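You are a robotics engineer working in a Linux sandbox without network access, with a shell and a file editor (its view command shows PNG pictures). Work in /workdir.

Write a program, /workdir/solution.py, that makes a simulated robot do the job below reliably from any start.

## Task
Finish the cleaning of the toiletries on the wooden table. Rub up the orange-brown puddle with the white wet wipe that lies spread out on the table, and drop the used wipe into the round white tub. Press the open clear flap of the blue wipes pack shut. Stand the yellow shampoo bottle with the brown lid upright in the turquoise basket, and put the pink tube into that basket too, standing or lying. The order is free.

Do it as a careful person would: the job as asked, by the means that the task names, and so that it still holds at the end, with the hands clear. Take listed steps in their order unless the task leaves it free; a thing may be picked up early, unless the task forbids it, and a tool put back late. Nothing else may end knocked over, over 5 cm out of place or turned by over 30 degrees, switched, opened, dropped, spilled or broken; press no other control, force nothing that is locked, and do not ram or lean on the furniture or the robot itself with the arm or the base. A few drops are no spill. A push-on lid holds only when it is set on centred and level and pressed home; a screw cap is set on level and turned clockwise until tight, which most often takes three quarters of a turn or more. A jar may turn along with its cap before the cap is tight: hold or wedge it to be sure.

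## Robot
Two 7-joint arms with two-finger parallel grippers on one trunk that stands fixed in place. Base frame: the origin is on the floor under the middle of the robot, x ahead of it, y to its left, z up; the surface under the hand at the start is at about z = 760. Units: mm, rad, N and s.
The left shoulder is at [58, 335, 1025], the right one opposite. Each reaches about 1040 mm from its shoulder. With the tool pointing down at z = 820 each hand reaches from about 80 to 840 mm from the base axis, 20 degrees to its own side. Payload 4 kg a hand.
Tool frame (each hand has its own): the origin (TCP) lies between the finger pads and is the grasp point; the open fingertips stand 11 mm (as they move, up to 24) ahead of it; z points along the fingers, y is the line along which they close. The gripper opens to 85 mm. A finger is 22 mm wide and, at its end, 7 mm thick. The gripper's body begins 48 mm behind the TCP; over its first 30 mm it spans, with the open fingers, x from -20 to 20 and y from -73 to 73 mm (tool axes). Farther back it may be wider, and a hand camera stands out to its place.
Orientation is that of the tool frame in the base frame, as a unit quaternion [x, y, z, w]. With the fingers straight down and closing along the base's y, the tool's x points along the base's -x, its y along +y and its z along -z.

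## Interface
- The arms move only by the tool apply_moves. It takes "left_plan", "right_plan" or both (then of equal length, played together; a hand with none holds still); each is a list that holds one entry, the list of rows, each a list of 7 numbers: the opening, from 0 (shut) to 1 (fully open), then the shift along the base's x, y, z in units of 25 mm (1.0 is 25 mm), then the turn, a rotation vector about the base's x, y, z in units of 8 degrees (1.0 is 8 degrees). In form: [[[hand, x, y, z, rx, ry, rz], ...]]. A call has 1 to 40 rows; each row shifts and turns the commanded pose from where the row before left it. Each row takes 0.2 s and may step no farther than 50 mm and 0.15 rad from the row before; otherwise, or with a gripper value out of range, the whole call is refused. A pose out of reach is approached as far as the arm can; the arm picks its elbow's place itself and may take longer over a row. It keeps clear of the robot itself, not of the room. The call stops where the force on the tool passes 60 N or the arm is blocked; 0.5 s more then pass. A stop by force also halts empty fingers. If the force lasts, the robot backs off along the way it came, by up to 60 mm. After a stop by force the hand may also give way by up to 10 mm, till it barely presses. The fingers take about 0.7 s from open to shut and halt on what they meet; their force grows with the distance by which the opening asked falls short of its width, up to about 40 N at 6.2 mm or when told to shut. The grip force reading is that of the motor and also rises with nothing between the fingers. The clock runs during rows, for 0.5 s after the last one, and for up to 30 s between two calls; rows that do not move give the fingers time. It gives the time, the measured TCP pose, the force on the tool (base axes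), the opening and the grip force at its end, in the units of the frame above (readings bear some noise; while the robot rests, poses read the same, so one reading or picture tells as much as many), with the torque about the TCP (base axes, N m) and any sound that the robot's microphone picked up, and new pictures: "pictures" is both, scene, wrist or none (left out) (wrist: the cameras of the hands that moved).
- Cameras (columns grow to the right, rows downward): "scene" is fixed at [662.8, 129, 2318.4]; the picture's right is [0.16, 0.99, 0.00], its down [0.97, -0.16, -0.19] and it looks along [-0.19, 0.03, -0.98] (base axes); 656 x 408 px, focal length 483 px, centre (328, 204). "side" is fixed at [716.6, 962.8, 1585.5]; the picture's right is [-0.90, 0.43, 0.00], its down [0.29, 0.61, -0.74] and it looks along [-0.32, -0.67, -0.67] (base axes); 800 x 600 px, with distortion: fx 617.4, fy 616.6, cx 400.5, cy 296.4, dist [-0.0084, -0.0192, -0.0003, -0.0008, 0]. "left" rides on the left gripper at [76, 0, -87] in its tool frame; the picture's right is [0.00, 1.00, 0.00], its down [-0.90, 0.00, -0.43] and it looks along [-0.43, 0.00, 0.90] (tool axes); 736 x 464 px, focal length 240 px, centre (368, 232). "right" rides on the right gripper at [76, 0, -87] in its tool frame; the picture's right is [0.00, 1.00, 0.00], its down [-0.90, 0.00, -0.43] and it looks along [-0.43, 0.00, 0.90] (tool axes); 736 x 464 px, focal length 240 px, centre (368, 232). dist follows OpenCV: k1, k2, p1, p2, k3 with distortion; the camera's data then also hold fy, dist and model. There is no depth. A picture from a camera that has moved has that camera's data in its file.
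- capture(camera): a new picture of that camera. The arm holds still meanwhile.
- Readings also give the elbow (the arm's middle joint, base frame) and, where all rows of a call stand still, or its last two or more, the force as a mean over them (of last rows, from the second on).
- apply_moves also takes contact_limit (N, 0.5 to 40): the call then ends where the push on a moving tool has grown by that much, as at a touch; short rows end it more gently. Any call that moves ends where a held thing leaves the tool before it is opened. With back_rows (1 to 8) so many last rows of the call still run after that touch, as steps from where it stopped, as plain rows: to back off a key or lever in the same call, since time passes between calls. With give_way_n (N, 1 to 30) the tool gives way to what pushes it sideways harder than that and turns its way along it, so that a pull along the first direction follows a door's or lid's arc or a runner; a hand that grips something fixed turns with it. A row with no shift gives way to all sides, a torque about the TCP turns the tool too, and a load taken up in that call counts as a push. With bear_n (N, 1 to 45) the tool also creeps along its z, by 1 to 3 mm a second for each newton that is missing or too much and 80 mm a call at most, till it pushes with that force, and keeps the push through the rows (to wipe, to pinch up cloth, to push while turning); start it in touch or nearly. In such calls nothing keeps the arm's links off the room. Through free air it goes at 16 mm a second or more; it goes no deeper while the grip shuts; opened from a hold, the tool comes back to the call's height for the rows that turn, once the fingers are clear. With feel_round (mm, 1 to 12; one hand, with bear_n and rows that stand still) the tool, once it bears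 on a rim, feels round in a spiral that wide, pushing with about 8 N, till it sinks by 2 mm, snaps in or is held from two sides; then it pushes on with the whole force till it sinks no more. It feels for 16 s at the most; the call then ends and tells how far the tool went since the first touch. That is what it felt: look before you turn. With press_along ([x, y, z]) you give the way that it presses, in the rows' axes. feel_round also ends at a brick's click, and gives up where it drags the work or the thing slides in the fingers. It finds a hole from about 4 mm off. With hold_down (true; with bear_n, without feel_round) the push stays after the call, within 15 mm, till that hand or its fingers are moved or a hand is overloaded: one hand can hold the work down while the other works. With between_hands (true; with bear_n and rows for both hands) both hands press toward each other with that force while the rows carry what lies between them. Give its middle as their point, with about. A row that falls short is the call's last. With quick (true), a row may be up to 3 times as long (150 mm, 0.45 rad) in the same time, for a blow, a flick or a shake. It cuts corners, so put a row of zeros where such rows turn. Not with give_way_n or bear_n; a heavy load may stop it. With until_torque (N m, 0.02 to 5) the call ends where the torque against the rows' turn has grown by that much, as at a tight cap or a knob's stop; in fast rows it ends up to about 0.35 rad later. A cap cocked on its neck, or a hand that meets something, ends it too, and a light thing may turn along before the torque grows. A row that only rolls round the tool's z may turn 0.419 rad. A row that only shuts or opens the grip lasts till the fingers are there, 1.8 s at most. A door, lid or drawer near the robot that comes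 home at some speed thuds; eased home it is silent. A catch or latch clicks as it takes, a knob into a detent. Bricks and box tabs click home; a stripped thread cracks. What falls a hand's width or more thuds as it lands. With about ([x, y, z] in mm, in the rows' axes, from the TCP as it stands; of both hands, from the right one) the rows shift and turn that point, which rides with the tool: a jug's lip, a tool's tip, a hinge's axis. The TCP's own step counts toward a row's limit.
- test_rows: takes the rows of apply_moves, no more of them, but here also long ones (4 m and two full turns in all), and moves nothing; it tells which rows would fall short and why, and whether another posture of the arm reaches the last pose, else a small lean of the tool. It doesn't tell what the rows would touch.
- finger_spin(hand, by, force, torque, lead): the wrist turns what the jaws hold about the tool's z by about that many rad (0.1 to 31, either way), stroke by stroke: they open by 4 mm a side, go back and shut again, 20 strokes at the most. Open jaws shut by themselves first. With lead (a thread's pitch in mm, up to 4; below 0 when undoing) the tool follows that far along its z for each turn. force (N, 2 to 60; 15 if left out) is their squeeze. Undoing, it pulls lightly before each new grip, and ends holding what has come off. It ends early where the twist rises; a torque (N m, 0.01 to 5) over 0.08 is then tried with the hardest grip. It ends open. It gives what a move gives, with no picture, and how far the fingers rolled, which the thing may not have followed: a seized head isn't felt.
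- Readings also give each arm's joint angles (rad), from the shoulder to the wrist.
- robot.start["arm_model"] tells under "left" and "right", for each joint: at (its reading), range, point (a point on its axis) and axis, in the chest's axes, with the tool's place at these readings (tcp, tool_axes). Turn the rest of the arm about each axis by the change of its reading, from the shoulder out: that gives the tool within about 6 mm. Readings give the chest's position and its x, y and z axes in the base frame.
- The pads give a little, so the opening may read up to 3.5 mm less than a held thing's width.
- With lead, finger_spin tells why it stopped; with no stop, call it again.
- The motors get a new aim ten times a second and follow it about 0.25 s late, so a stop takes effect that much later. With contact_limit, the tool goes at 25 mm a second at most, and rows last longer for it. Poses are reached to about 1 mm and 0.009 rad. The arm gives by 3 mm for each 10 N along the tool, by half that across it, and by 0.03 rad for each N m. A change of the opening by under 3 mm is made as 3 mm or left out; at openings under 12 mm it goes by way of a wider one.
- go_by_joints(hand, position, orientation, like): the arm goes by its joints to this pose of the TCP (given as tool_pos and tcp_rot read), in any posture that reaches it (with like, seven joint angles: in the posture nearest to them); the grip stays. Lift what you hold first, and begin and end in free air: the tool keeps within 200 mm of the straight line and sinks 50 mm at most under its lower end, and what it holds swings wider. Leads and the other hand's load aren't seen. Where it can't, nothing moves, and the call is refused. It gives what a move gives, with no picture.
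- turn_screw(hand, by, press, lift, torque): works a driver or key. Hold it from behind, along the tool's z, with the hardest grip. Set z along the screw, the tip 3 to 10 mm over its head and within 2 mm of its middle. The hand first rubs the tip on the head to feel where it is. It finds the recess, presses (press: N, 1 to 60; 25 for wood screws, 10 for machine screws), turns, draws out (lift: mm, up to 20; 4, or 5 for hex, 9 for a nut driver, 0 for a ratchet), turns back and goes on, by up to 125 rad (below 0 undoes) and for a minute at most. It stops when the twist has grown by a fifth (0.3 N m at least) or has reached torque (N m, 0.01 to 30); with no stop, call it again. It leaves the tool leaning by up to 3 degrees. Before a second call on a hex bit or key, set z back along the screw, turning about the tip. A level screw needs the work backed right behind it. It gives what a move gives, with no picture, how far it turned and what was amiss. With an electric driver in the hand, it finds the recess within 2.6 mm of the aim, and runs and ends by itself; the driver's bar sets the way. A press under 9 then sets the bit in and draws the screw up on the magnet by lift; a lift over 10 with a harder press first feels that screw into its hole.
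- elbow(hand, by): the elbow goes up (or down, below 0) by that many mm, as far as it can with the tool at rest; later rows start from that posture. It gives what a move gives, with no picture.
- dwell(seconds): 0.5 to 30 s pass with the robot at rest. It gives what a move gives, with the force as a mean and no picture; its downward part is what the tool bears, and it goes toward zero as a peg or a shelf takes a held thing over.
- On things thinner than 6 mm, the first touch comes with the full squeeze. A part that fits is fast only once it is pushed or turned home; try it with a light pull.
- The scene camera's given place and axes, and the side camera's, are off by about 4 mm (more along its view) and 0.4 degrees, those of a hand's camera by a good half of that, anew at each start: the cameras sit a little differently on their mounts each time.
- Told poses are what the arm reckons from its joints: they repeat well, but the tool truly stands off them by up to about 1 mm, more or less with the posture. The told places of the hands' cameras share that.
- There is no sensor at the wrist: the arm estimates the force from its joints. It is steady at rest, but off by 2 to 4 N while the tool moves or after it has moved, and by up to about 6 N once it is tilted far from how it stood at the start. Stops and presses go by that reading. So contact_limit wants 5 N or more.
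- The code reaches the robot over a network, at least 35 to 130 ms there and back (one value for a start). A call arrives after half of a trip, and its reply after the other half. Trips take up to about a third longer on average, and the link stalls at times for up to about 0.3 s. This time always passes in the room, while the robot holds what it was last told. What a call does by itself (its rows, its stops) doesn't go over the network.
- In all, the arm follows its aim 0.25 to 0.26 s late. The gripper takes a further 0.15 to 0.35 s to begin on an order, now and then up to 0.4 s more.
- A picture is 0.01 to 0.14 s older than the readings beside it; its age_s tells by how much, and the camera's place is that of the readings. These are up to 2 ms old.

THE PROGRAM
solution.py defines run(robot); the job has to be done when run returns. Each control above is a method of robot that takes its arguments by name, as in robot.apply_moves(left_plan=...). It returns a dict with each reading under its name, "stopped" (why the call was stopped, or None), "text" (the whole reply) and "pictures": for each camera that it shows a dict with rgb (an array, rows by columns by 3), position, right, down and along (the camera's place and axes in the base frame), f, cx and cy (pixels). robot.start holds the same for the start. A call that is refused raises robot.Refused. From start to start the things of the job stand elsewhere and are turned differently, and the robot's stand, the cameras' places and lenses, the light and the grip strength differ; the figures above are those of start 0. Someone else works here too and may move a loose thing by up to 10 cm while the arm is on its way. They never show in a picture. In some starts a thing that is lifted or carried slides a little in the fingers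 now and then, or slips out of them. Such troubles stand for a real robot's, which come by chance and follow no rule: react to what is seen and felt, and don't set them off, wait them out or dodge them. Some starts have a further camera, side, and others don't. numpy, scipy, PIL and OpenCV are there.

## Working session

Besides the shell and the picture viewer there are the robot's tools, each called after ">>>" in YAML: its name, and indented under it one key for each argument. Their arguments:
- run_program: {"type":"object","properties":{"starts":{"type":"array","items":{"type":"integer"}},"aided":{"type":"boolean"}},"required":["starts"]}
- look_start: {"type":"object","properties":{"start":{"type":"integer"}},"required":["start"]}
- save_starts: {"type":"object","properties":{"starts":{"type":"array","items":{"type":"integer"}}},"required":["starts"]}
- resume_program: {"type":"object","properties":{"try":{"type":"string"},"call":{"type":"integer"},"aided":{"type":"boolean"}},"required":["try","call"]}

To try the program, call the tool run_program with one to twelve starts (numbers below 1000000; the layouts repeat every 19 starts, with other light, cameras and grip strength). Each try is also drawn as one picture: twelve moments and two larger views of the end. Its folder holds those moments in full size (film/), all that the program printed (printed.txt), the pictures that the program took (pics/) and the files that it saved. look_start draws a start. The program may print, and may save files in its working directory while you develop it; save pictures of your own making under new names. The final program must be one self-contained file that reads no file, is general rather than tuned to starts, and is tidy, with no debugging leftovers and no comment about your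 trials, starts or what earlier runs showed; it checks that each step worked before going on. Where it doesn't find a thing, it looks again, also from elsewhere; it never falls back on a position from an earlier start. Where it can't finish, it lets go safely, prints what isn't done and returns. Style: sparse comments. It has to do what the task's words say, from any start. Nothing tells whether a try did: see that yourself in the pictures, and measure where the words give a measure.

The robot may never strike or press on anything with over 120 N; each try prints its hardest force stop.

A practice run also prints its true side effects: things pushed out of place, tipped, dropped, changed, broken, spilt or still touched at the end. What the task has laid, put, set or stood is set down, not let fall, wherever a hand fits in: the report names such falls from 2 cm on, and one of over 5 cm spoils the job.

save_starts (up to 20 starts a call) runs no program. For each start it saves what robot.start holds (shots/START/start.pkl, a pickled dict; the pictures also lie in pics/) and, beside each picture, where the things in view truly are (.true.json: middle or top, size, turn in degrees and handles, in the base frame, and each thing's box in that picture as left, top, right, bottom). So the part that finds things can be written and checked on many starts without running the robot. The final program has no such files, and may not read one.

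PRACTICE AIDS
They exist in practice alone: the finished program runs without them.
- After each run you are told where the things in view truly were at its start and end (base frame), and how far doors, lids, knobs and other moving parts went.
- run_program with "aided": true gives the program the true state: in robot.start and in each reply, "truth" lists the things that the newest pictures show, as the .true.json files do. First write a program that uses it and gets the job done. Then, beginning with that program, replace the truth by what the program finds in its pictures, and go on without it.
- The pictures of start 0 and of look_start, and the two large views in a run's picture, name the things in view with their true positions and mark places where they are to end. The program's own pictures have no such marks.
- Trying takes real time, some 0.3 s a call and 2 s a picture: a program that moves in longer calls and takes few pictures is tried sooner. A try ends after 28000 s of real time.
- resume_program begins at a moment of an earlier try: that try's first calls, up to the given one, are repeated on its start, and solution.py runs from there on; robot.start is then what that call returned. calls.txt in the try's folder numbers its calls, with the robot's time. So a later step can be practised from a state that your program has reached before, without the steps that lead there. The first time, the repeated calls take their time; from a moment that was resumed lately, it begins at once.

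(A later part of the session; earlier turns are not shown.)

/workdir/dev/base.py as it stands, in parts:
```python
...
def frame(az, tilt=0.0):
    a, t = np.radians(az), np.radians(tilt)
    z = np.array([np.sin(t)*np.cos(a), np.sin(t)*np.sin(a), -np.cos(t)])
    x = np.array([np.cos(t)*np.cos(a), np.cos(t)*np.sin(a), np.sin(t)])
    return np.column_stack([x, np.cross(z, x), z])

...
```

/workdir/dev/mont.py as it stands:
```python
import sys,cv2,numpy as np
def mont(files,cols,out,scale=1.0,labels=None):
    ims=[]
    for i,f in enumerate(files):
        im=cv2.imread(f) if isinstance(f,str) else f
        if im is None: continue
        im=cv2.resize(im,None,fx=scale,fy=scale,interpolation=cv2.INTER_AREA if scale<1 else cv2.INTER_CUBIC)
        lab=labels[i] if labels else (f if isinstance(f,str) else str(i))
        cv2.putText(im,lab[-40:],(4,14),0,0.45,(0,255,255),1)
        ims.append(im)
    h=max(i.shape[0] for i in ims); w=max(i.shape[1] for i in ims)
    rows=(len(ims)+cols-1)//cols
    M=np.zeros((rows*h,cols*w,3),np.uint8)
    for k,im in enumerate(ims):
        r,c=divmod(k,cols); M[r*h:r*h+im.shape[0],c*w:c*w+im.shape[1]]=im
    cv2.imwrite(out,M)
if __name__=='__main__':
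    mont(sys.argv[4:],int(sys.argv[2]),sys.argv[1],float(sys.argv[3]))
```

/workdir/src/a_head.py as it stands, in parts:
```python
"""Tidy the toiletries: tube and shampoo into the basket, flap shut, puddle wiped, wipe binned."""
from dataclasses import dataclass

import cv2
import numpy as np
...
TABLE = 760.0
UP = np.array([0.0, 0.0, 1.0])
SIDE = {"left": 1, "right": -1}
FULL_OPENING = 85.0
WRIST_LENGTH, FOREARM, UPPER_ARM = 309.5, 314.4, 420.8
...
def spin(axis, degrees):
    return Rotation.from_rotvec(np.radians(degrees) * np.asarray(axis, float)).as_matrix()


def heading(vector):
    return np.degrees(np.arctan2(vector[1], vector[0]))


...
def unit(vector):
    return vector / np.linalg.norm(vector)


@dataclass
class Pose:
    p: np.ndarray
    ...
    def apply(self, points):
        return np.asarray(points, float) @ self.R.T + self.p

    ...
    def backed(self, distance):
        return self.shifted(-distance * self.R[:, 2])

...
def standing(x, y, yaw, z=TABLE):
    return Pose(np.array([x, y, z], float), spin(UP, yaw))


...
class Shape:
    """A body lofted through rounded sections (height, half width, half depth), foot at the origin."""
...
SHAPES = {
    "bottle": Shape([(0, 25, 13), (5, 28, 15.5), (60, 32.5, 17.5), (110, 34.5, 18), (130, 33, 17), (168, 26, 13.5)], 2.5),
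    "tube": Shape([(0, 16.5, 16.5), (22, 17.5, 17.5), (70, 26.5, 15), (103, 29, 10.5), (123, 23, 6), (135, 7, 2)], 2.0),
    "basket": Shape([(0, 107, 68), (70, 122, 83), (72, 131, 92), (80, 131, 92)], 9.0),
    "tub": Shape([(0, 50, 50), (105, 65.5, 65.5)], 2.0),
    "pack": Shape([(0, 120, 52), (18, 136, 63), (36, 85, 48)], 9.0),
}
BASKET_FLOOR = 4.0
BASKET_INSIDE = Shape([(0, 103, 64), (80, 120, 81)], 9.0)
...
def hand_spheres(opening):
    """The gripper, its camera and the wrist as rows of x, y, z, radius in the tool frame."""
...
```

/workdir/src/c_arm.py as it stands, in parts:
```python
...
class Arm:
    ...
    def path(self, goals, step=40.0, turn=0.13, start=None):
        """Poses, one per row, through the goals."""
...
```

```bash
cd /workdir && cat > src/b_see.py <<'E'


# ---------------------------------------------------------------- seeing

WOOD = np.array([130, 95, 53], np.float32) / 255
COLOURS = {  # hue, saturation and value, once a picture is balanced on the table's wood
    "wood": ((22, 39), (0.30, 1.00), (0.15, 2.00)),
    "yellow": ((39, 60), (0.52, 1.00), (0.12, 2.00)),
    "brown": ((15, 34), (0.35, 0.72), (0.12, 0.40)),
    "pink": ((-15, 22), (0.17, 0.58), (0.16, 2.00)),
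    "turquoise": ((165, 198), (0.33, 1.00), (0.13, 2.00)),
    "blue": ((198, 240), (0.25, 1.00), (0.20, 2.00)),
    "pale": ((-61, 301), (-1.0, 0.27), (0.20, 2.00)),
    "white": ((-61, 301), (-1.0, 0.16), (0.52, 2.00)),
    "dark": ((-61, 301), (-1.0, 2.00), (-1.0, 0.14)),
}


def to_hsv(rgb):
    hsv = cv2.cvtColor(rgb.astype(np.float32), cv2.COLOR_RGB2HSV)
    hsv[..., 0] = (hsv[..., 0] + 60) % 360 - 60
    return hsv


def robot_spheres(state):
    """Both arms as rows of x, y, z, radius in the base frame."""
    spheres = []
    for name, side in SIDE.items():
        tool = Pose(np.array(state[f"{name}_tool_pos"]), Rotation.from_quat(state[f"{name}_tcp_rot"]).as_matrix())
        hand = hand_spheres(min(FULL_OPENING, state[f"{name}_opening"]))
        spheres.append(np.column_stack([tool.apply(hand[:, :3]), hand[:, 3]]))
        joints = np.array([[58, 335 * side, 1025], state[f"{name}_elbow"], tool.backed(WRIST_LENGTH).p])
        links = np.vstack([np.linspace(a, b, 12) for a, b in zip(joints, joints[1:])])
        spheres.append(np.column_stack([links, np.full(len(links), 66)]))
    return np.vstack(spheres)


class View:
    """A picture with its camera, its colours balanced and the robot's own body marked."""

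    def __init__(self, picture, body, wood=None):
        self.camera = picture
        self.position = np.array(picture["position"], float)
        self.axes = np.array([picture[k] for k in ("right", "down", "along")], float)
        self.focal = np.array([picture["f"], picture.get("fy", picture["f"])], float)
        self.centre = np.array([picture["cx"], picture["cy"]], float) - 0.5
        rgb = np.asarray(picture["rgb"], np.uint8)[..., :3]
        if picture.get("dist") is not None:
            matrix = np.array([[self.focal[0], 0, self.centre[0]], [0, self.focal[1], self.centre[1]], [0, 0, 1]])
            rgb = cv2.undistort(rgb, matrix, np.array(picture["dist"], float))
        self.rgb = cv2.GaussianBlur(rgb.astype(np.float32) / 255, (0, 0), 0.8)
        self.wood = self.wood_colour() if wood is None else wood
        self.rgb *= WOOD / self.wood
        self.hsv = to_hsv(self.rgb)
        self.hidden = np.zeros(rgb.shape[:2], np.uint8)
        for sphere in body:
            if self.depth(sphere[:3]) > sphere[3] + 8:
                cv2.fillConvexPoly(self.hidden, np.int32(self.silhouette(sphere[:3] + sphere[3] * BALL)), 1)
        self.hidden = (self.hidden > 0) | (self.colour("dark") > 0.5)

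    def depth(self, points):
        return (points - self.position) @ self.axes[2]

    def project(self, points):
        local = (points - self.position) @ self.axes.T
        return local[..., :2] / np.maximum(local[..., 2:], 5) * self.focal + self.centre

    def silhouette(self, points):
        return cv2.convexHull(self.project(points).astype(np.float32))[:, 0]

    def sample(self, image, points, outside=0.0):
        pixels = self.project(points)
        return ndimage.map_coordinates(image.astype(np.float32), [pixels[..., 1], pixels[..., 0]], order=1, cval=outside)

    def wood_colour(self):
        points = grid((250, 900), (-450, 650), (TABLE, TABLE + 1), 8).reshape(-1, 1, 3)
        rgb = np.stack([self.sample(self.rgb[..., k], points) for k in range(3)], -1)
        hue, saturation, value = to_hsv(rgb)[:, 0].T
        return np.median(rgb[(abs(hue - 33) < 17) & (saturation > 0.3) & (value > 0.15), 0], 0)

    def colour(self, name):
        """How well each pixel fits a colour, from 0 to 1."""
        low, high = np.array(COLOURS[name], np.float32).T
        margin = np.minimum(self.hsv - low, high - self.hsv) / np.float32([4, 0.08, 0.05])
        return np.clip(0.5 + margin.min(2), 0, 1)
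E
python - <<'E'
s=open('/workdir/src/a_head.py').read()
s=s.replace('''@dataclass
class Pose:''','''def grid(xs, ys, zs, step):
    return np.stack(np.meshgrid(*(np.arange(*span, step, dtype=float) for span in (xs, ys, zs)), indexing="ij"), -1)


BALL = np.array([unit(ray) for ray in grid((-1, 2), (-1, 2), (-1, 2), 1).reshape(-1, 3) if ray.any()]) * 1.08


@dataclass
class Pose:''')
open('/workdir/src/a_head.py','w').write(s)
E
cat > dev/lib.py <<'E'
import sys,pickle,glob,time; sys.path[:0]=['/workdir/dev']
import os
_src=''.join(open(f'/workdir/src/{n}').read() for n in sorted(os.listdir('/workdir/src')) if n.endswith('.py'))
open('/tmp/sol_dev.py','w').write(_src); sys.path.insert(0,'/tmp')
from sol_dev import *
from mont import mont
TRUE = dict(bottle='shampoo bottle', tube='face wash tube', basket='plastic basket', tub='waste tub', pack='wipes pack', wipe='wet wipe')
def load(run):
    """list of (cam, View, truth)"""
    P=pickle.load(open(f'/workdir/runs/{run}/pics.pkl','rb')); wood={}; out=[]; T={}
    for c,p,t,*st in P:
        v=View(p, robot_spheres(st[0]) if st else [], wood.get(c)); wood.setdefault(c,v.wood)
        T=dict(T); T.update(t if isinstance(t,dict) else {x['name']:x for x in t or []})
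        v.name=c; v.truth=T; v.state=st[0] if st else None; out.append(v)
    return out
def bgr(v,g=1.25): return np.clip(v.rgb[:,:,::-1]*255*g,0,255).astype(np.uint8).copy()
PAL=dict(wood=(40,70,100),pale=(170,170,170),white=(255,255,255),brown=(20,20,130),yellow=(0,255,255),pink=(200,100,255),turquoise=(255,255,0),blue=(255,60,0))
def classes(v):
    im=np.zeros(v.rgb.shape,np.uint8); im[:]=(0,110,0)
    for k,c in PAL.items():
        if k in COLOURS: im[v.colour(k)>.5]=c
    im[v.hidden]//=3
    return im
E
cat > dev/t2.py <<'E'
from lib import *
ims=[]
for r,idx in (('010_start32',(4,5,6)),('010_start36',(4,5,6)),('008_start5',(3,10,19)),('008_start8',(3,7,8))):
    V=load(r)
    for i in idx: ims+=[np.vstack([bgr(V[i]),classes(V[i])])]
mont(ims,4,'dev/m1.png',0.62)
E
python dev/t2.py
```

```text
(no output)
```

View /workdir/dev/m1.png

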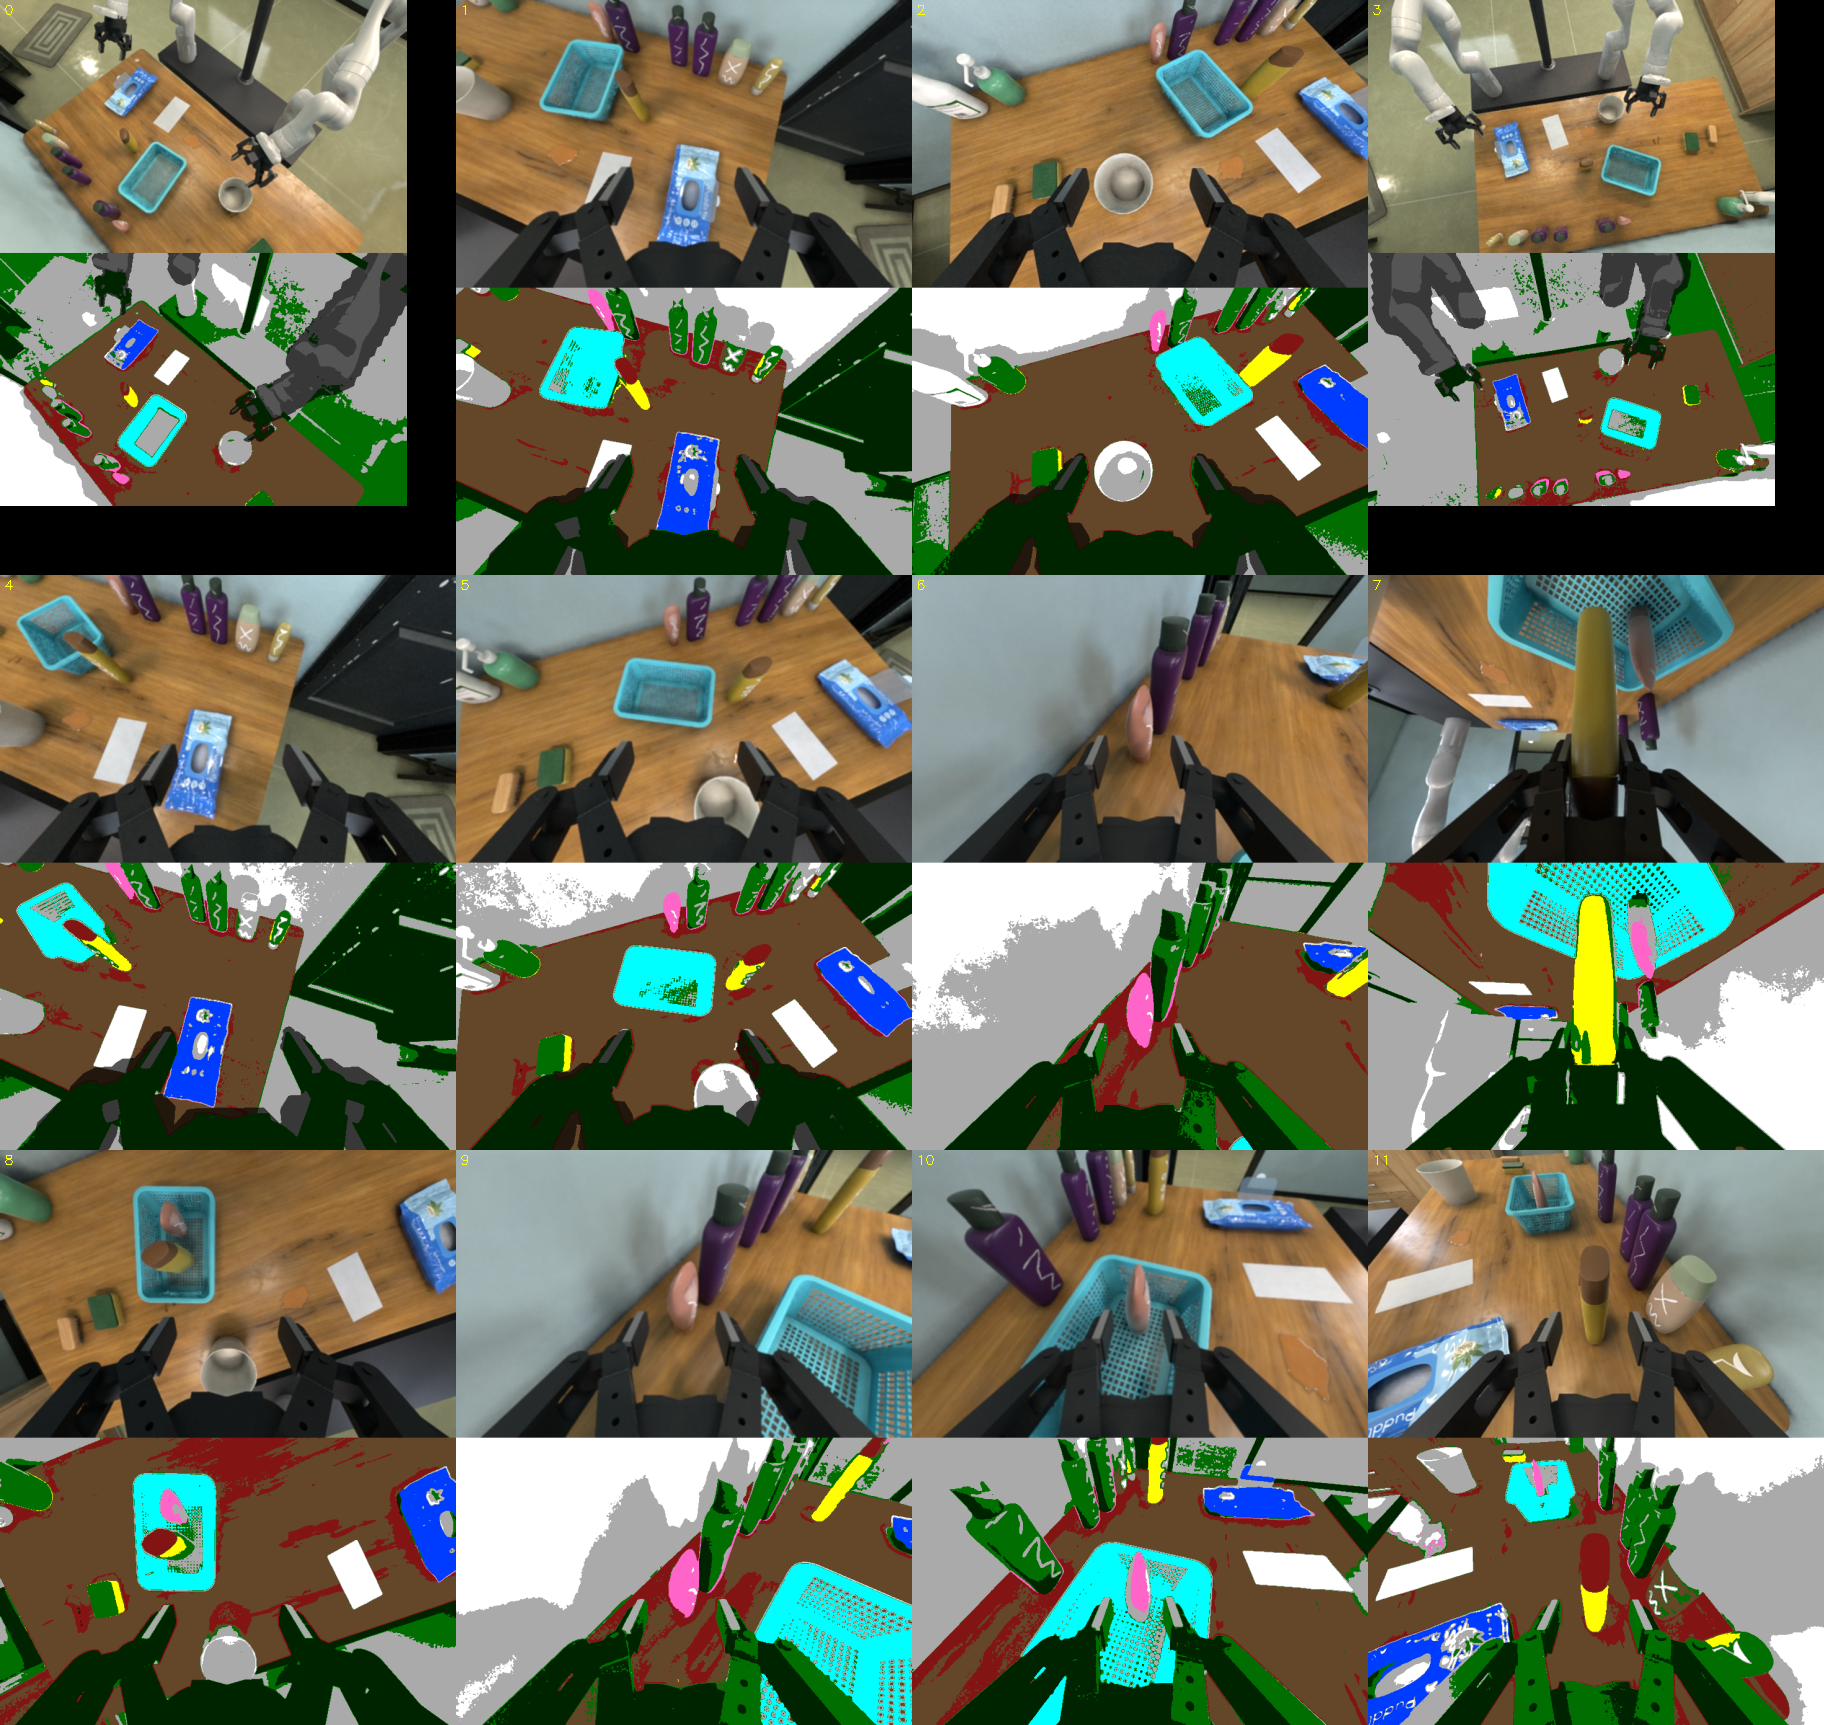

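```bash
cd /workdir && python - <<'E'
s=open('src/b_see.py').read()
s=s.replace('"yellow": ((39, 60), (0.52, 1.00), (0.12, 2.00))','"yellow": ((39, 78), (0.48, 2.00), (0.10, 2.00))')
s=s.replace('(0.30, 1.00)','(0.30, 2.00)').replace('(0.33, 1.00)','(0.33, 2.00)').replace('(0.25, 1.00)','(0.25, 2.00)')
s=s.replace('''        self.hidden = np.zeros''','''        self.memory = {}
        self.hidden = np.zeros''')
s=s.replace('''        low, high = np.array(COLOURS[name], np.float32).T
        margin = np.minimum(self.hsv - low, high - self.hsv) / np.float32([4, 0.08, 0.05])
        return np.clip(0.5 + margin.min(2), 0, 1)
''','''        if name not in self.memory:
            low, high = np.array(COLOURS[name], np.float32).T
            margin = np.minimum(self.hsv - low, high - self.hsv) / np.float32([4, 0.08, 0.05])
            self.memory[name] = np.clip(0.5 + margin.min(2), 0, 1)
        return self.memory[name]

    def evidence(self, colour):
        """Per pixel, from -1 (surely something else) through 0 (cannot tell) to 1 (a thing of this colour)."""
        if (colour, "evidence") not in self.memory:
            good = self.colour(colour)
            if colour in ("pale", "white", "brown"):
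                good = good * ~self.hidden
            else:
                good = cv2.morphologyEx(good, cv2.MORPH_CLOSE, cv2.getStructuringElement(cv2.MORPH_ELLIPSE, (5, 5)))
                good = np.maximum(good, ndimage.binary_erosion(ndimage.binary_fill_holes(good > 0.5)))
            if colour in ("pale", "white"):
                good = good * np.where(self.on_table, 1, 0.15)
            against = (0.4 + 0.6 * self.colour("wood")) * (1 - np.maximum(good, self.colour(colour))) * ~self.hidden
            self.memory[colour, "evidence"] = (good - against).astype(np.float32)
        return self.memory[colour, "evidence"]

    def total(self, colour, points):
        """The evidence for a colour summed over the silhouette of the points, and the area that is in view."""
        if (colour, "sums") not in self.memory:
            layers = np.dstack([self.evidence(colour), ~self.hidden | (self.evidence(colour) > 0)])
            self.memory[colour, "sums"] = np.pad(layers.cumsum(1), ((0, 1), (1, 1), (0, 0)), "edge")
        sums, (height, width) = self.memory[colour, "sums"], self.hidden.shape
        outline = self.silhouette(points)
        outline = np.roll(outline, -outline[:, 1].argmin(), 0)
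        lowest = outline[:, 1].argmax()
        top, bottom = max(outline[0, 1], 0), min(outline[lowest, 1], height - 1)
        if bottom <= top or self.depth(points).min() < 5:
            return np.zeros(2)
        rows = top + (np.arange(48) + 0.5) * (bottom - top) / 48
        sides = outline[:lowest + 1], np.vstack([outline[:1], outline[:lowest - 1:-1]])
        columns = np.sort(np.clip([np.interp(rows, *side.T[::-1]) + 0.5 for side in sides], 0, width), 0)
        r, c = rows.astype(int), columns.astype(int)
        down, across = (rows - r)[:, None], (columns - c)[..., None]
        values = sum(share * ((1 - across) * sums[row, c] + across * sums[row, c + 1])
                     for row, share in ((r, 1 - down), (r + 1, down)))
        return (values[1] - values[0]).mean(0) * (bottom - top)

    @cached_property
    def on_table(self):
        wood = cv2.morphologyEx(np.uint8(self.colour("wood") > 0.5), cv2.MORPH_OPEN, np.ones((7, 7)))
        labels = ndimage.label(wood)[0]
        table = np.zeros_like(wood)
        if labels.any():
            largest = labels == 1 + np.bincount(labels.ravel())[1:].argmax()
            cv2.fillConvexPoly(table, cv2.convexHull(cv2.findNonZero(np.uint8(largest))), 1)
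        return table > 0


LOOKS = {"bottle": "yellow", "tube": "pink", "basket": "turquoise", "tub": "pale", "pack": "blue"}
BODY = Shape([s for s in SHAPES["bottle"].sections if s[0] <= LID_FROM], SHAPES["bottle"].squareness).hull
LID = Shape([s for s in SHAPES["bottle"].sections if s[0] >= LID_FROM], SHAPES["bottle"].squareness).hull


def support(name, pose, views):
    """How many pixels speak for a thing being at this pose, and how many could."""
    whole = pose.apply(SHAPES[name].hull)
    if name != "bottle":
        return sum(view.total(LOOKS[name], whole) for view in views)
    lid, total = pose.apply(LID), 0
    for view in views:
        if (view.position - pose.p) @ pose.R[:, 2] > LID_FROM:
            total += view.total("yellow", whole) - view.total("yellow", lid)
        else:
            total += view.total("yellow", pose.apply(BODY))
        total += 0.3 * view.total("brown", lid)
    return total


def fit(name, pose, views, shifts, turns, pivot=None, reach=6.0, stiffness=0.0):
    """Shift and turn a pose along the given axes till it fits the views best."""
    pivot = pose.apply(SHAPES[name].middle) if pivot is None else pivot

    def moved(values):
        R = Rotation.from_rotvec(np.radians(values[len(shifts):] @ turns)).as_matrix()
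        return Pose(pivot + R @ (pose.p - pivot) + values[:len(shifts)] @ shifts, R @ pose.R)

    count = len(shifts) + len(turns)
    best = optimize.minimize(
        lambda values: stiffness * np.abs(values).sum() - support(name, moved(values), views)[0], np.zeros(count),
        method="Nelder-Mead", options=dict(initial_simplex=reach * np.eye(count + 1, count, -1), xatol=0.25, fatol=np.inf))
    return moved(best.x)


def stances(name, middle, floor):
    """The ways in which a thing can rest with its middle over a point."""
    shape = SHAPES[name]
    turns = [spin(UP, yaw) for yaw in range(0, 1 if name == "tub" else 180, 30)]
    if name in ("bottle", "tube"):
        turns += [spin(UP, yaw) @ spin([1, 0, 0], LYING[name]) for yaw in range(0, 360, 20)]
    for R in turns:
        offset = R @ shape.middle
        yield Pose(np.array([*(middle[:2] - offset[:2]), floor - (shape.hull @ R[2]).min()]), R)


def likely_places(name, views, near, count):
    xs, ys = ((180, 1020), (-640, 920)) if near is None else ((near[0] - 160, near[0] + 160), (near[1] - 160, near[1] + 160))
    tops = {"bottle": (LID_FROM, 35), "tube": (125, 35)}.get(name, (SHAPES[name].height,))
    places = []
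    for top in tops:
        cells = grid(xs, ys, (TABLE + 12, TABLE + top), 10)
        votes = sum(view.sample(view.evidence(LOOKS[name]), cells) for view in views).mean(2)
        votes = ndimage.gaussian_filter(np.maximum(votes, 0), SHAPES[name].sections[:, 2].max() / 14)
        peaks = np.argwhere((votes == ndimage.maximum_filter(votes, 7)) & (votes > 0.4 * votes.max()) & (votes > 0.05))
        places += [cells[i, j, 0] for i, j in sorted(peaks, key=lambda peak: -votes[tuple(peak)])[:count]]
    return places


def locate(name, views, near=None, floor=lambda point: TABLE):
    """The resting pose of a thing that fits the views best, and the share of its pixels that bear it out."""
    plane = np.eye(3)[:2], np.eye(3)[2:]
    guesses = [pose for place in likely_places(name, views, near, 3) for pose in stances(name, place, floor(place))]
    guesses.sort(key=lambda pose: -support(name, pose, views)[0])
    upright = [pose for pose in guesses if pose.R[2, 2] > 0.9]
    lying = [pose for pose in guesses if pose.R[2, 2] <= 0.9]
    fits = [fit(name, pose, views, *plane, reach=12) for pose in upright[:3] + lying[:3]]
    if not fits:
        return None, 0.0
    pose = fit(name, max(fits, key=lambda pose: support(name, pose, views)[0]), views, *plane, reach=4)
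    score, area = support(name, pose, views)
    return pose, score / (area + 60)
''')
open('src/b_see.py','w').write(s)
s=open('src/a_head.py').read()
s=s.replace("from dataclasses import dataclass\n","from dataclasses import dataclass\nfrom functools import cached_property\n")
s=s.replace("BASKET_FLOOR = 4.0","LID_FROM = 130\nLYING = {\"bottle\": 90, \"tube\": 93}\nBASKET_FLOOR = 4.0")
open('src/a_head.py','w').write(s)
E
cat >> dev/lib.py <<'E'
def truepose(T,n):
    t=T[TRUE[n]]; z=t.get('foot_top_z',[760])[0]-(10.5 if n=='tube' else 0)
    return standing(*t['centre'][:2], t.get('yaw',0), z)
def err(n,pose,T):
    t=truepose(T,n); d=pose.p-t.p; y=(heading(pose.R[:,0])-heading(t.R[:,0])+90)%180-90
    return '%5.1f %5.1f %4.0f%s'%(d[0],d[1],0 if n=='tub' else y,'' if pose.R[2,2]>.9 else ' LYING')
def draw(im,v,pts,c=(0,255,0)):
    if v.depth(pts).min()>5: cv2.polylines(im,[np.int32(v.silhouette(pts)*16)],True,c,1,cv2.LINE_AA,4)
E
cat > dev/t3.py <<'E'
from lib import *
for r in sorted(glob.glob('runs/010_*')):
    V=load(r[5:]); T=V[-1].truth
    V=[v for i,v in enumerate(V) if v.name in('left','right') or (v.name=='scene' and i<3)]
    out=[]; t0=time.time()
    for n in LOOKS:
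        pose,q=locate(n,V); out.append('%s %s q%.2f'%(n[:4],err(n,pose,T),q))
    print(r[-2:],' | '.join(out),'%.1fs'%(time.time()-t0))
E
python dev/t3.py
```

```text
27 bott   2.7   3.3   -3 q0.76 | tube   1.2   2.3   -1 q0.73 | bask  -0.6   1.4    0 q0.91 | tub   0.6   0.2    0 q0.88 | pack  -1.3   4.2    0 q0.90 2.8s
28 bott  -2.5   0.1   -6 q0.77 | tube  -2.6  -0.7   -1 q0.80 | bask  -3.9  -0.3   -1 q0.94 | tub  -2.1  -1.6    0 q0.89 | pack  -1.6   1.8    0 q0.90 2.9s
31 bott   0.0   1.6    4 q0.88 | tube  -0.0   1.5   -1 q0.77 | bask  -2.0   1.3    1 q0.87 | tub  -2.2   1.1    0 q0.91 | pack  -3.3   0.7    0 q0.90 2.6s
32 bott   0.4  -6.0  -16 q0.87 | tube   3.0  -3.0    0 q0.80 | bask  -1.1  -0.7    0 q0.91 | tub  -2.8   0.4    0 q0.96 | pack  -2.5  -0.3   -0 q0.94 2.6s
33 bott   1.0   0.8   -3 q0.84 | tube   4.3   1.8   -2 q0.73 | bask   0.9   2.3    0 q0.96 | tub   1.8   2.0    0 q0.96 | pack   1.7   0.9    0 q0.88 2.6s
34 bott  -0.3   2.5    9 q0.76 | tube   2.7   2.8   -0 q0.71 | bask   0.2   2.8    1 q0.90 | tub   0.2   1.1    0 q0.92 | pack   0.2   1.2   -0 q0.94 2.5s
35 bott   2.1   1.9   -6 q0.87 | tube   1.5  -1.2    3 q0.77 | bask  -0.4  -1.9   -0 q0.94 | tub -38.3  15.1    0 q0.93 | pack   1.7   1.1    0 q0.92 2.9s
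36 bott   3.0  -3.7   -7 q0.74 | tube  -0.6  -2.2   -1 q0.71 | bask  -1.5  -2.4    0 q0.88 | tub  -3.2  -2.9    0 q0.94 | pack  -2.5  -1.5    0 q0.91 2.5s
37 bott  -2.8   1.5   -5 q0.85 | tube  -2.5  -1.2   -0 q0.84 | bask  -1.3  -1.2    0 q0.85 | tub  -0.3  -1.8    0 q0.91 | pack  -4.1   1.7    0 q0.75 2.5s
```

```bash
cd /workdir && cat > dev/t4.py <<'E'
from lib import *
ims=[]
def crop(v,n,pose,S=300,extra=None):
    pts=pose.apply(SHAPES[n].hull); sil=v.silhouette(pts); c=(sil.max(0)+sil.min(0))/2; r=np.ptp(sil,axis=0).max()*.62; k=S/2/r
    M=np.array([[k,0,S/2-k*c[0]],[0,k,S/2-k*c[1]]]); im=cv2.warpAffine(bgr(v,1.5),M,(S,S),flags=cv2.INTER_CUBIC)
    for P in [pts]+([pose.apply(LID)] if n=='bottle' else []):
        cv2.polylines(im,[np.int32((v.silhouette(P)*k+M[:,2])*16)],True,(0,255,0),1,cv2.LINE_AA,4)
    return im
if __name__=='__main__':
  for r,i,n in [('010_start32',6,'bottle'),('010_start32',5,'bottle'),('010_start37',6,'bottle'),('010_start36',6,'bottle'),('010_start34',6,'bottle'),('008_start8',8,'bottle'),('008_start5',8,'bottle'),('008_start4',8,'bottle'),('008_start6',8,'bottle'),('008_start7',8,'bottle'),
     ('008_start8',3,'tube'),('008_start4',3,'tube'),('010_start37',6,'tube'),('010_start35',2,'tub'),('010_start35',0,'tub')]:
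    V=load(r); v=V[i]; ims.append(crop(v,n,truepose(v.truth,n)))
  mont(ims,5,'dev/m1.png')
E
python dev/t4.py
```

```text
(no output)
```

View /workdir/dev/m1.png

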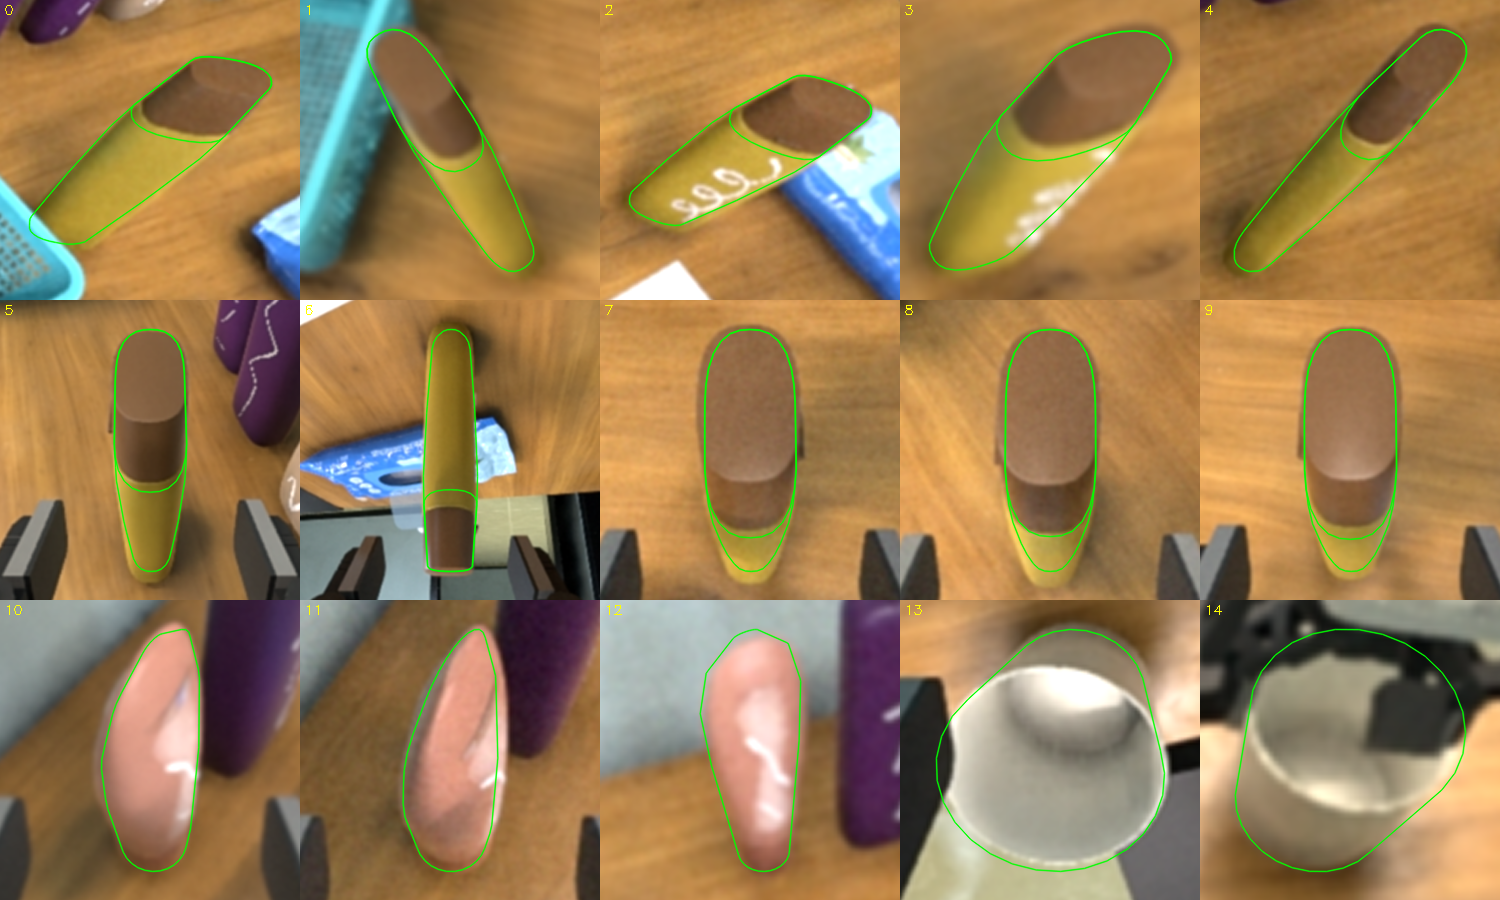

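```bash
cd /workdir && cat > dev/calib.py <<'E'
from lib import *
import sol_dev as S
def slim(v,keep):
    for k in keep: v.total(k,np.array([[500.,0,760],[510,0,760],[500,10,770]]))
    v.memory={k:a.astype(np.float32) for k,a in v.memory.items() if isinstance(k,tuple) and k[1]=='sums'}; v.rgb=v.hsv=None; return v
name=sys.argv[1]; data=[]
keep=('yellow','brown') if name=='bottle' else ('pink',)
for r in sorted(glob.glob('runs/010_*'))+sorted(glob.glob('runs/008_*')):
    V=load(r[5:])
    idx=[i for i,v in enumerate(V) if v.name in('left','right') and i>=len(V)//2] if '010' in r else ([8] if name=='bottle' else [3])
    if r.endswith('_start1') and name=='bottle': continue
    for i in idx:
        v=V[i]; p=truepose(v.truth,name); s,a=support(name,p,[v])
        if a>600 and s/a>.4 and v.project(p.apply(SHAPES[name].hull))[:,1].min()>0: data.append([slim(v,keep),p,a,p])
print(len(data))
def build(x):
    if name=='bottle':
        S.LID_FROM=x[10]; sec=[(0,x[0]-3,x[1]-3),(4,x[0],x[1]),(55,x[2],x[3]),(100,x[4],x[5]),(x[10],x[6],x[7]),(x[11],x[8],x[9])]
        S.SHAPES[name]=Shape(sec,x[12]); S.BODY=Shape(sec[:-1],x[12]).hull; S.LID=Shape(sec[-2:],x[12]).hull
    else:
        sec=[(0,x[0],x[0]),(22,x[1],x[1]),(70,x[2],x[3]),(103,x[4],x[5]),(123,x[6],x[7]),(x[10],x[8],x[9])]; S.SHAPES[name]=Shape(sec,2.0)
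    return sec
x=np.array([30,16.5,33,18,34.5,18,32,17,28,15,137,168,2.5] if name=='bottle' else [16.5,17.5,26.5,15,29,10.5,23,6,7,2,135.])
for it in range(3):
    build(x)
    for d in data: d[1]=fit(name,d[3],[d[0]],d[0].axes[:2],np.zeros((0,3)),reach=2,stiffness=d[2]*.004)
    def cost(x):
        build(x); return -np.mean([support(name,p,[v])[0]/a for v,p,a,_ in data])
    c=cost(x)
    for step in (2,1,.5):
        for k in range(len(x)):
            for sg in (1,-1):
                while True:
                    y=x.copy(); y[k]+=sg*step*(.2 if k==12 else 1); cy=cost(y) if y[k]>.5 else 9
                    if cy<c-1e-5: x,c=y,cy
                    else: break
    print(round(c,3),x.round(1).tolist(),flush=True)
E
python dev/calib.py bottle & python dev/calib.py tube; wait
```

```text
20
-0.918 [13.0, 16.5, 27.0, 17.5, 31.0, 12.0, 22.0, 6.5, 4.0, 1.0, 135.0]
-0.921 [13.0, 16.5, 26.5, 17.5, 31.5, 12.0, 22.0, 7.0, 6.5, 1.0, 134.5]
-0.921 [13.0, 16.0, 26.5, 17.5, 31.5, 12.0, 22.0, 7.5, 8.0, 1.5, 134.0]
24
-1.0 [35.0, 19.0, 33.0, 18.0, 35.5, 18.0, 32.0, 17.5, 27.0, 15.0, 139.0, 168.0, 2.5]
-1.009 [35.0, 19.0, 33.0, 18.0, 35.5, 18.0, 32.0, 17.0, 27.0, 15.0, 139.0, 168.0, 2.6]
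-1.01 [34.5, 19.0, 33.0, 18.0, 35.5, 17.5, 32.0, 17.0, 26.5, 15.0, 139.0, 168.0, 2.7]
```

```bash
cd /workdir && python - <<'E'
s=open('src/a_head.py').read()
import re
s=re.sub(r'"bottle": Shape\(.*\n','"bottle": Shape([(0, 30, 15.5), (4, 33, 17.5), (100, 34.5, 18), (139, 32, 17), (168, 27.5, 15.5)], 2.7),\n',s)
s=re.sub(r'"tube": Shape\(.*\n','"tube": Shape([(0, 15, 15), (22, 17, 17), (70, 26.5, 17), (103, 29.5, 12), (123, 22, 7), (135, 7, 2)], 2.0),\n',s)
s=s.replace('LID_FROM = 130','LID_FROM = 139')
open('src/a_head.py','w').write(s)
s=open('src/b_see.py').read()
a=s.index('    @cached_property'); b=s.index('LOOKS = {')
s=s[:a]+'''    def covered(self, *bodies, grow=0):
        """The pixels within the silhouettes of these convex bodies."""
        mask = np.zeros(self.hidden.shape, np.uint8)
        for points in bodies:
            if self.depth(points).max() > 5:
                cv2.fillConvexPoly(mask, np.int32(np.round(self.silhouette(points[self.depth(points) > 5]))), 1)
        return cv2.dilate(mask, np.ones((2 * grow + 1,) * 2)) > 0


def agreed(views, image_of, points):
    """The mean of a picture quantity at each point over the views that show it, and how many do."""
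    shown = sum(view.sample(~view.hidden, points) for view in views)
    return sum(view.sample(image_of(view) * ~view.hidden, points) for view in views) / np.maximum(shown, 0.5), shown


def largest_patch(mask):
    labels, count = ndimage.label(mask)
    return labels == 1 + np.bincount(labels.ravel())[1:].argmax() if count else mask


def find_table(views):
    """The table top as its lowest and highest x and y."""
    cells = grid((100, 1200), (-800, 1100), (TABLE, TABLE + 1), 4)[:, :, 0]
    top = largest_patch(agreed(views, lambda view: view.colour("wood"), cells)[0] > 0.45)
    extent = []
    for axis in (0, 1):
        along = np.ma.masked_array(cells[..., axis], ~top)
        extent.append((np.percentile(along.min(axis).compressed(), 40), np.percentile(along.max(axis).compressed(), 60)))
    return np.array(extent)


'''+s[b:]
s=s.replace('''        self.hidden = np.zeros(rgb.shape[:2], np.uint8)
        for sphere in body:
            if self.depth(sphere[:3]) > sphere[3] + 8:
                cv2.fillConvexPoly(self.hidden, np.int32(self.silhouette(sphere[:3] + sphere[3] * BALL)), 1)
        self.hidden = (self.hidden > 0) | (self.colour("dark") > 0.5)
''','''        self.hidden = self.colour("dark") > 0.5
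        self.hidden |= self.covered(*(ball[:3] + ball[3] * BALL for ball in body if self.depth(ball[:3]) > ball[3] + 8))
        self.on_table = np.ones_like(self.hidden)

    def mark_table(self, extent):
        self.on_table = self.covered(grid(*extent, (TABLE, TABLE + 1), 10).reshape(-1, 3))
''')
s=s.replace("good = good * np.where(self.on_table, 1, 0.15)","good = good * self.on_table")
s+='''

def find_clutter(views, extent, known):
    """Surface points of whatever else stands on the table, and of the wall behind it."""
    step, tallest = 5, 200
    cells = grid(extent[0] + [15, -15], extent[1] + [15, -15], (TABLE + 8, TABLE + 60), step)[:, :, ::2]
    bare, filled = 0, 0
    for view in views:
        table = (view.colour("wood") > 0.5) & (view.hsv[..., 1] > 0.42) & ~view.hidden
        table = ndimage.binary_erosion(table)
        explained = view.hidden | view.covered(*known, grow=2)
        bare += view.sample(table & ~explained, cells)
        filled += view.sample(~table & ~explained, cells)
    layers = np.cumprod((bare < 0.5) & (filled > 1.5), axis=2).sum(2)
    layers = ndimage.grey_dilation(ndimage.grey_opening(layers, 2), 3)
    heights = np.where(layers >= 5, tallest, np.where(layers >= 3, 50, 0))
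    column = grid(extent[0] + [15, -15], extent[1] + [15, -15], (TABLE + 5, TABLE + tallest + 5), step)
    solid = column[..., 2] - TABLE <= heights[..., None]
    wall = grid((extent[0, 1] + 5, extent[0, 1] + 6), extent[1], (TABLE, TABLE + 600), 8)
    return np.vstack([column[solid & ~ndimage.binary_erosion(solid)], wall.reshape(-1, 3)])
'''
open('src/b_see.py','w').write(s)
s=open('src/a_head.py').read()
s=s.replace("from functools import cached_property\n","")
open('src/a_head.py','w').write(s)
E
cat >> dev/lib.py <<'E'
def survey_of(r):
    V=load(r); V=[v for i,v in enumerate(V) if v.name in('left','right') or (v.name=='scene' and i<3)]
    ext=find_table(V)
    for v in V: v.mark_table(ext)
    return V,ext
def top(v,xs,ys,step=2,z=760,img=None):
    c=grid(xs,ys,(z,z+.01),step)[::-1,::-1,0]; m=v.project(c).astype(np.float32)
    return cv2.remap(bgr(v) if img is None else img.astype(np.float32),m[...,0],m[...,1],cv2.INTER_LINEAR)
E
cat > dev/t3.py <<'E'
from lib import *
ims=[]
for r in sorted(glob.glob('runs/010_*')):
    V,ext=survey_of(r[5:]); T=V[-1].truth
    out=[]; t0=time.time(); known=[]
    for n in LOOKS:
        pose,q=locate(n,V); out.append('%s %s q%.2f'%(n[:4],err(n,pose,T),q)); known.append(pose.apply(SHAPES[n].hull))
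    known.append(np.array(T['wet wipe']['corners']))
    off=np.array(T['wet wipe']['centre'])-[371,25,760]
    C=find_clutter(V,ext,known)
    print(r[-2:],' | '.join(out),'%.1fs'%(time.time()-t0),(ext-off[:2,None]).ravel(),len(C))
    im=top([v for v in V if v.name=='scene'][0],(200,1040),(-600,900),2.5)
    for p in C[C[:,2]<TABLE+200.5]:
        if p[2] in (TABLE+50,TABLE+200): cv2.circle(im,(int((900-p[1])/2.5),int((1040-p[0])/2.5)),1,(0,0,255) if p[2]>900 else (0,255,0),-1)
    for x,y,a,b in ((852,188,34,20),(854,-9,28,19),(840,-97,30,19),(838,-198,37,20),(833,-304,21,17),(854,272,29,17)):
        cv2.ellipse(im,(int((900-y-off[1])/2.5),int((1040-x-off[0])/2.5)),(int(a/2.5),int(b/2.5)),0,0,360,(255,255,0),1)
    ims.append(im)
mont(ims,3,'dev/m1.png')
E
python dev/t3.py
```

```text
27 bott   0.3   4.1   -3 q0.76 | tube   0.6   2.5   -3 q0.75 | bask  -0.6   1.4    0 q0.91 | tub   0.6   0.2    0 q0.88 | pack  -1.3   4.2    0 q0.90 2.7s [ 198.  942. -398. 1002.] 29875
28 bott  -2.9  -0.4   -3 q0.79 | tube  -3.0  -0.9   -3 q0.82 | bask  -3.9  -0.3   -1 q0.94 | tub  -2.0  -1.7    0 q0.89 | pack  -1.5   1.8    0 q0.90 2.7s [ 196.  940. -398. 1146.] 40373
31 bott  -0.5   1.0   -2 q0.89 | tube  -0.3   1.8   -2 q0.78 | bask  -2.0   1.3    1 q0.87 | tub  -2.0   1.1    0 q0.94 | pack  -3.3   0.7    0 q0.90 2.5s [ 198.  942. -402.  998.] 29200
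32 bott  -0.0  -3.0   -3 q0.86 | tube   3.0  -2.8    0 q0.81 | bask  -1.1  -0.7    0 q0.91 | tub  -2.8   0.4    0 q0.96 | pack  -2.5  -0.3   -0 q0.94 2.5s [ 196.  940. -402.  994.] 33101
33 bott   2.0   0.1   -1 q0.86 | tube   4.2   1.6   -3 q0.74 | bask   0.9   2.3    0 q0.96 | tub   1.9   2.1    0 q0.96 | pack   1.7   0.9    0 q0.88 2.6s [ 196.  944. -402. 1010.] 29252
34 bott   0.6   2.9    0 q0.81 | tube   3.0   2.7   -1 q0.72 | bask   0.2   2.8    1 q0.90 | tub   0.2   1.1    0 q0.92 | pack   0.2   1.2   -0 q0.94 2.6s [ 188.   940.  -396.  1139.2] 42626
35 bott   1.9   1.8    0 q0.89 | tube   1.5  -1.4    2 q0.78 | bask  -0.4  -1.9   -0 q0.94 | tub  -3.7   4.9    0 q0.47 | pack   1.7   1.1    0 q0.92 3.0s [ 192.  944. -400. 1144.] 42351
36 bott   0.0  -1.7   -3 q0.72 | tube  -0.8  -2.3   -1 q0.74 | bask  -1.5  -2.4    0 q0.88 | tub  -3.1  -2.9    0 q0.95 | pack  -2.5  -1.5    0 q0.91 2.8s [ 196.   944.  -402.  1124.4] 42621
37 bott  -2.9  -0.0    1 q0.88 | tube  -2.5  -1.5   -2 q0.86 | bask  -1.3  -1.2    0 q0.85 | tub  -0.4  -1.7    0 q0.92 | pack  -4.2   1.6    0 q0.75 2.7s [ 192.  944. -398. 1146.] 51078
```

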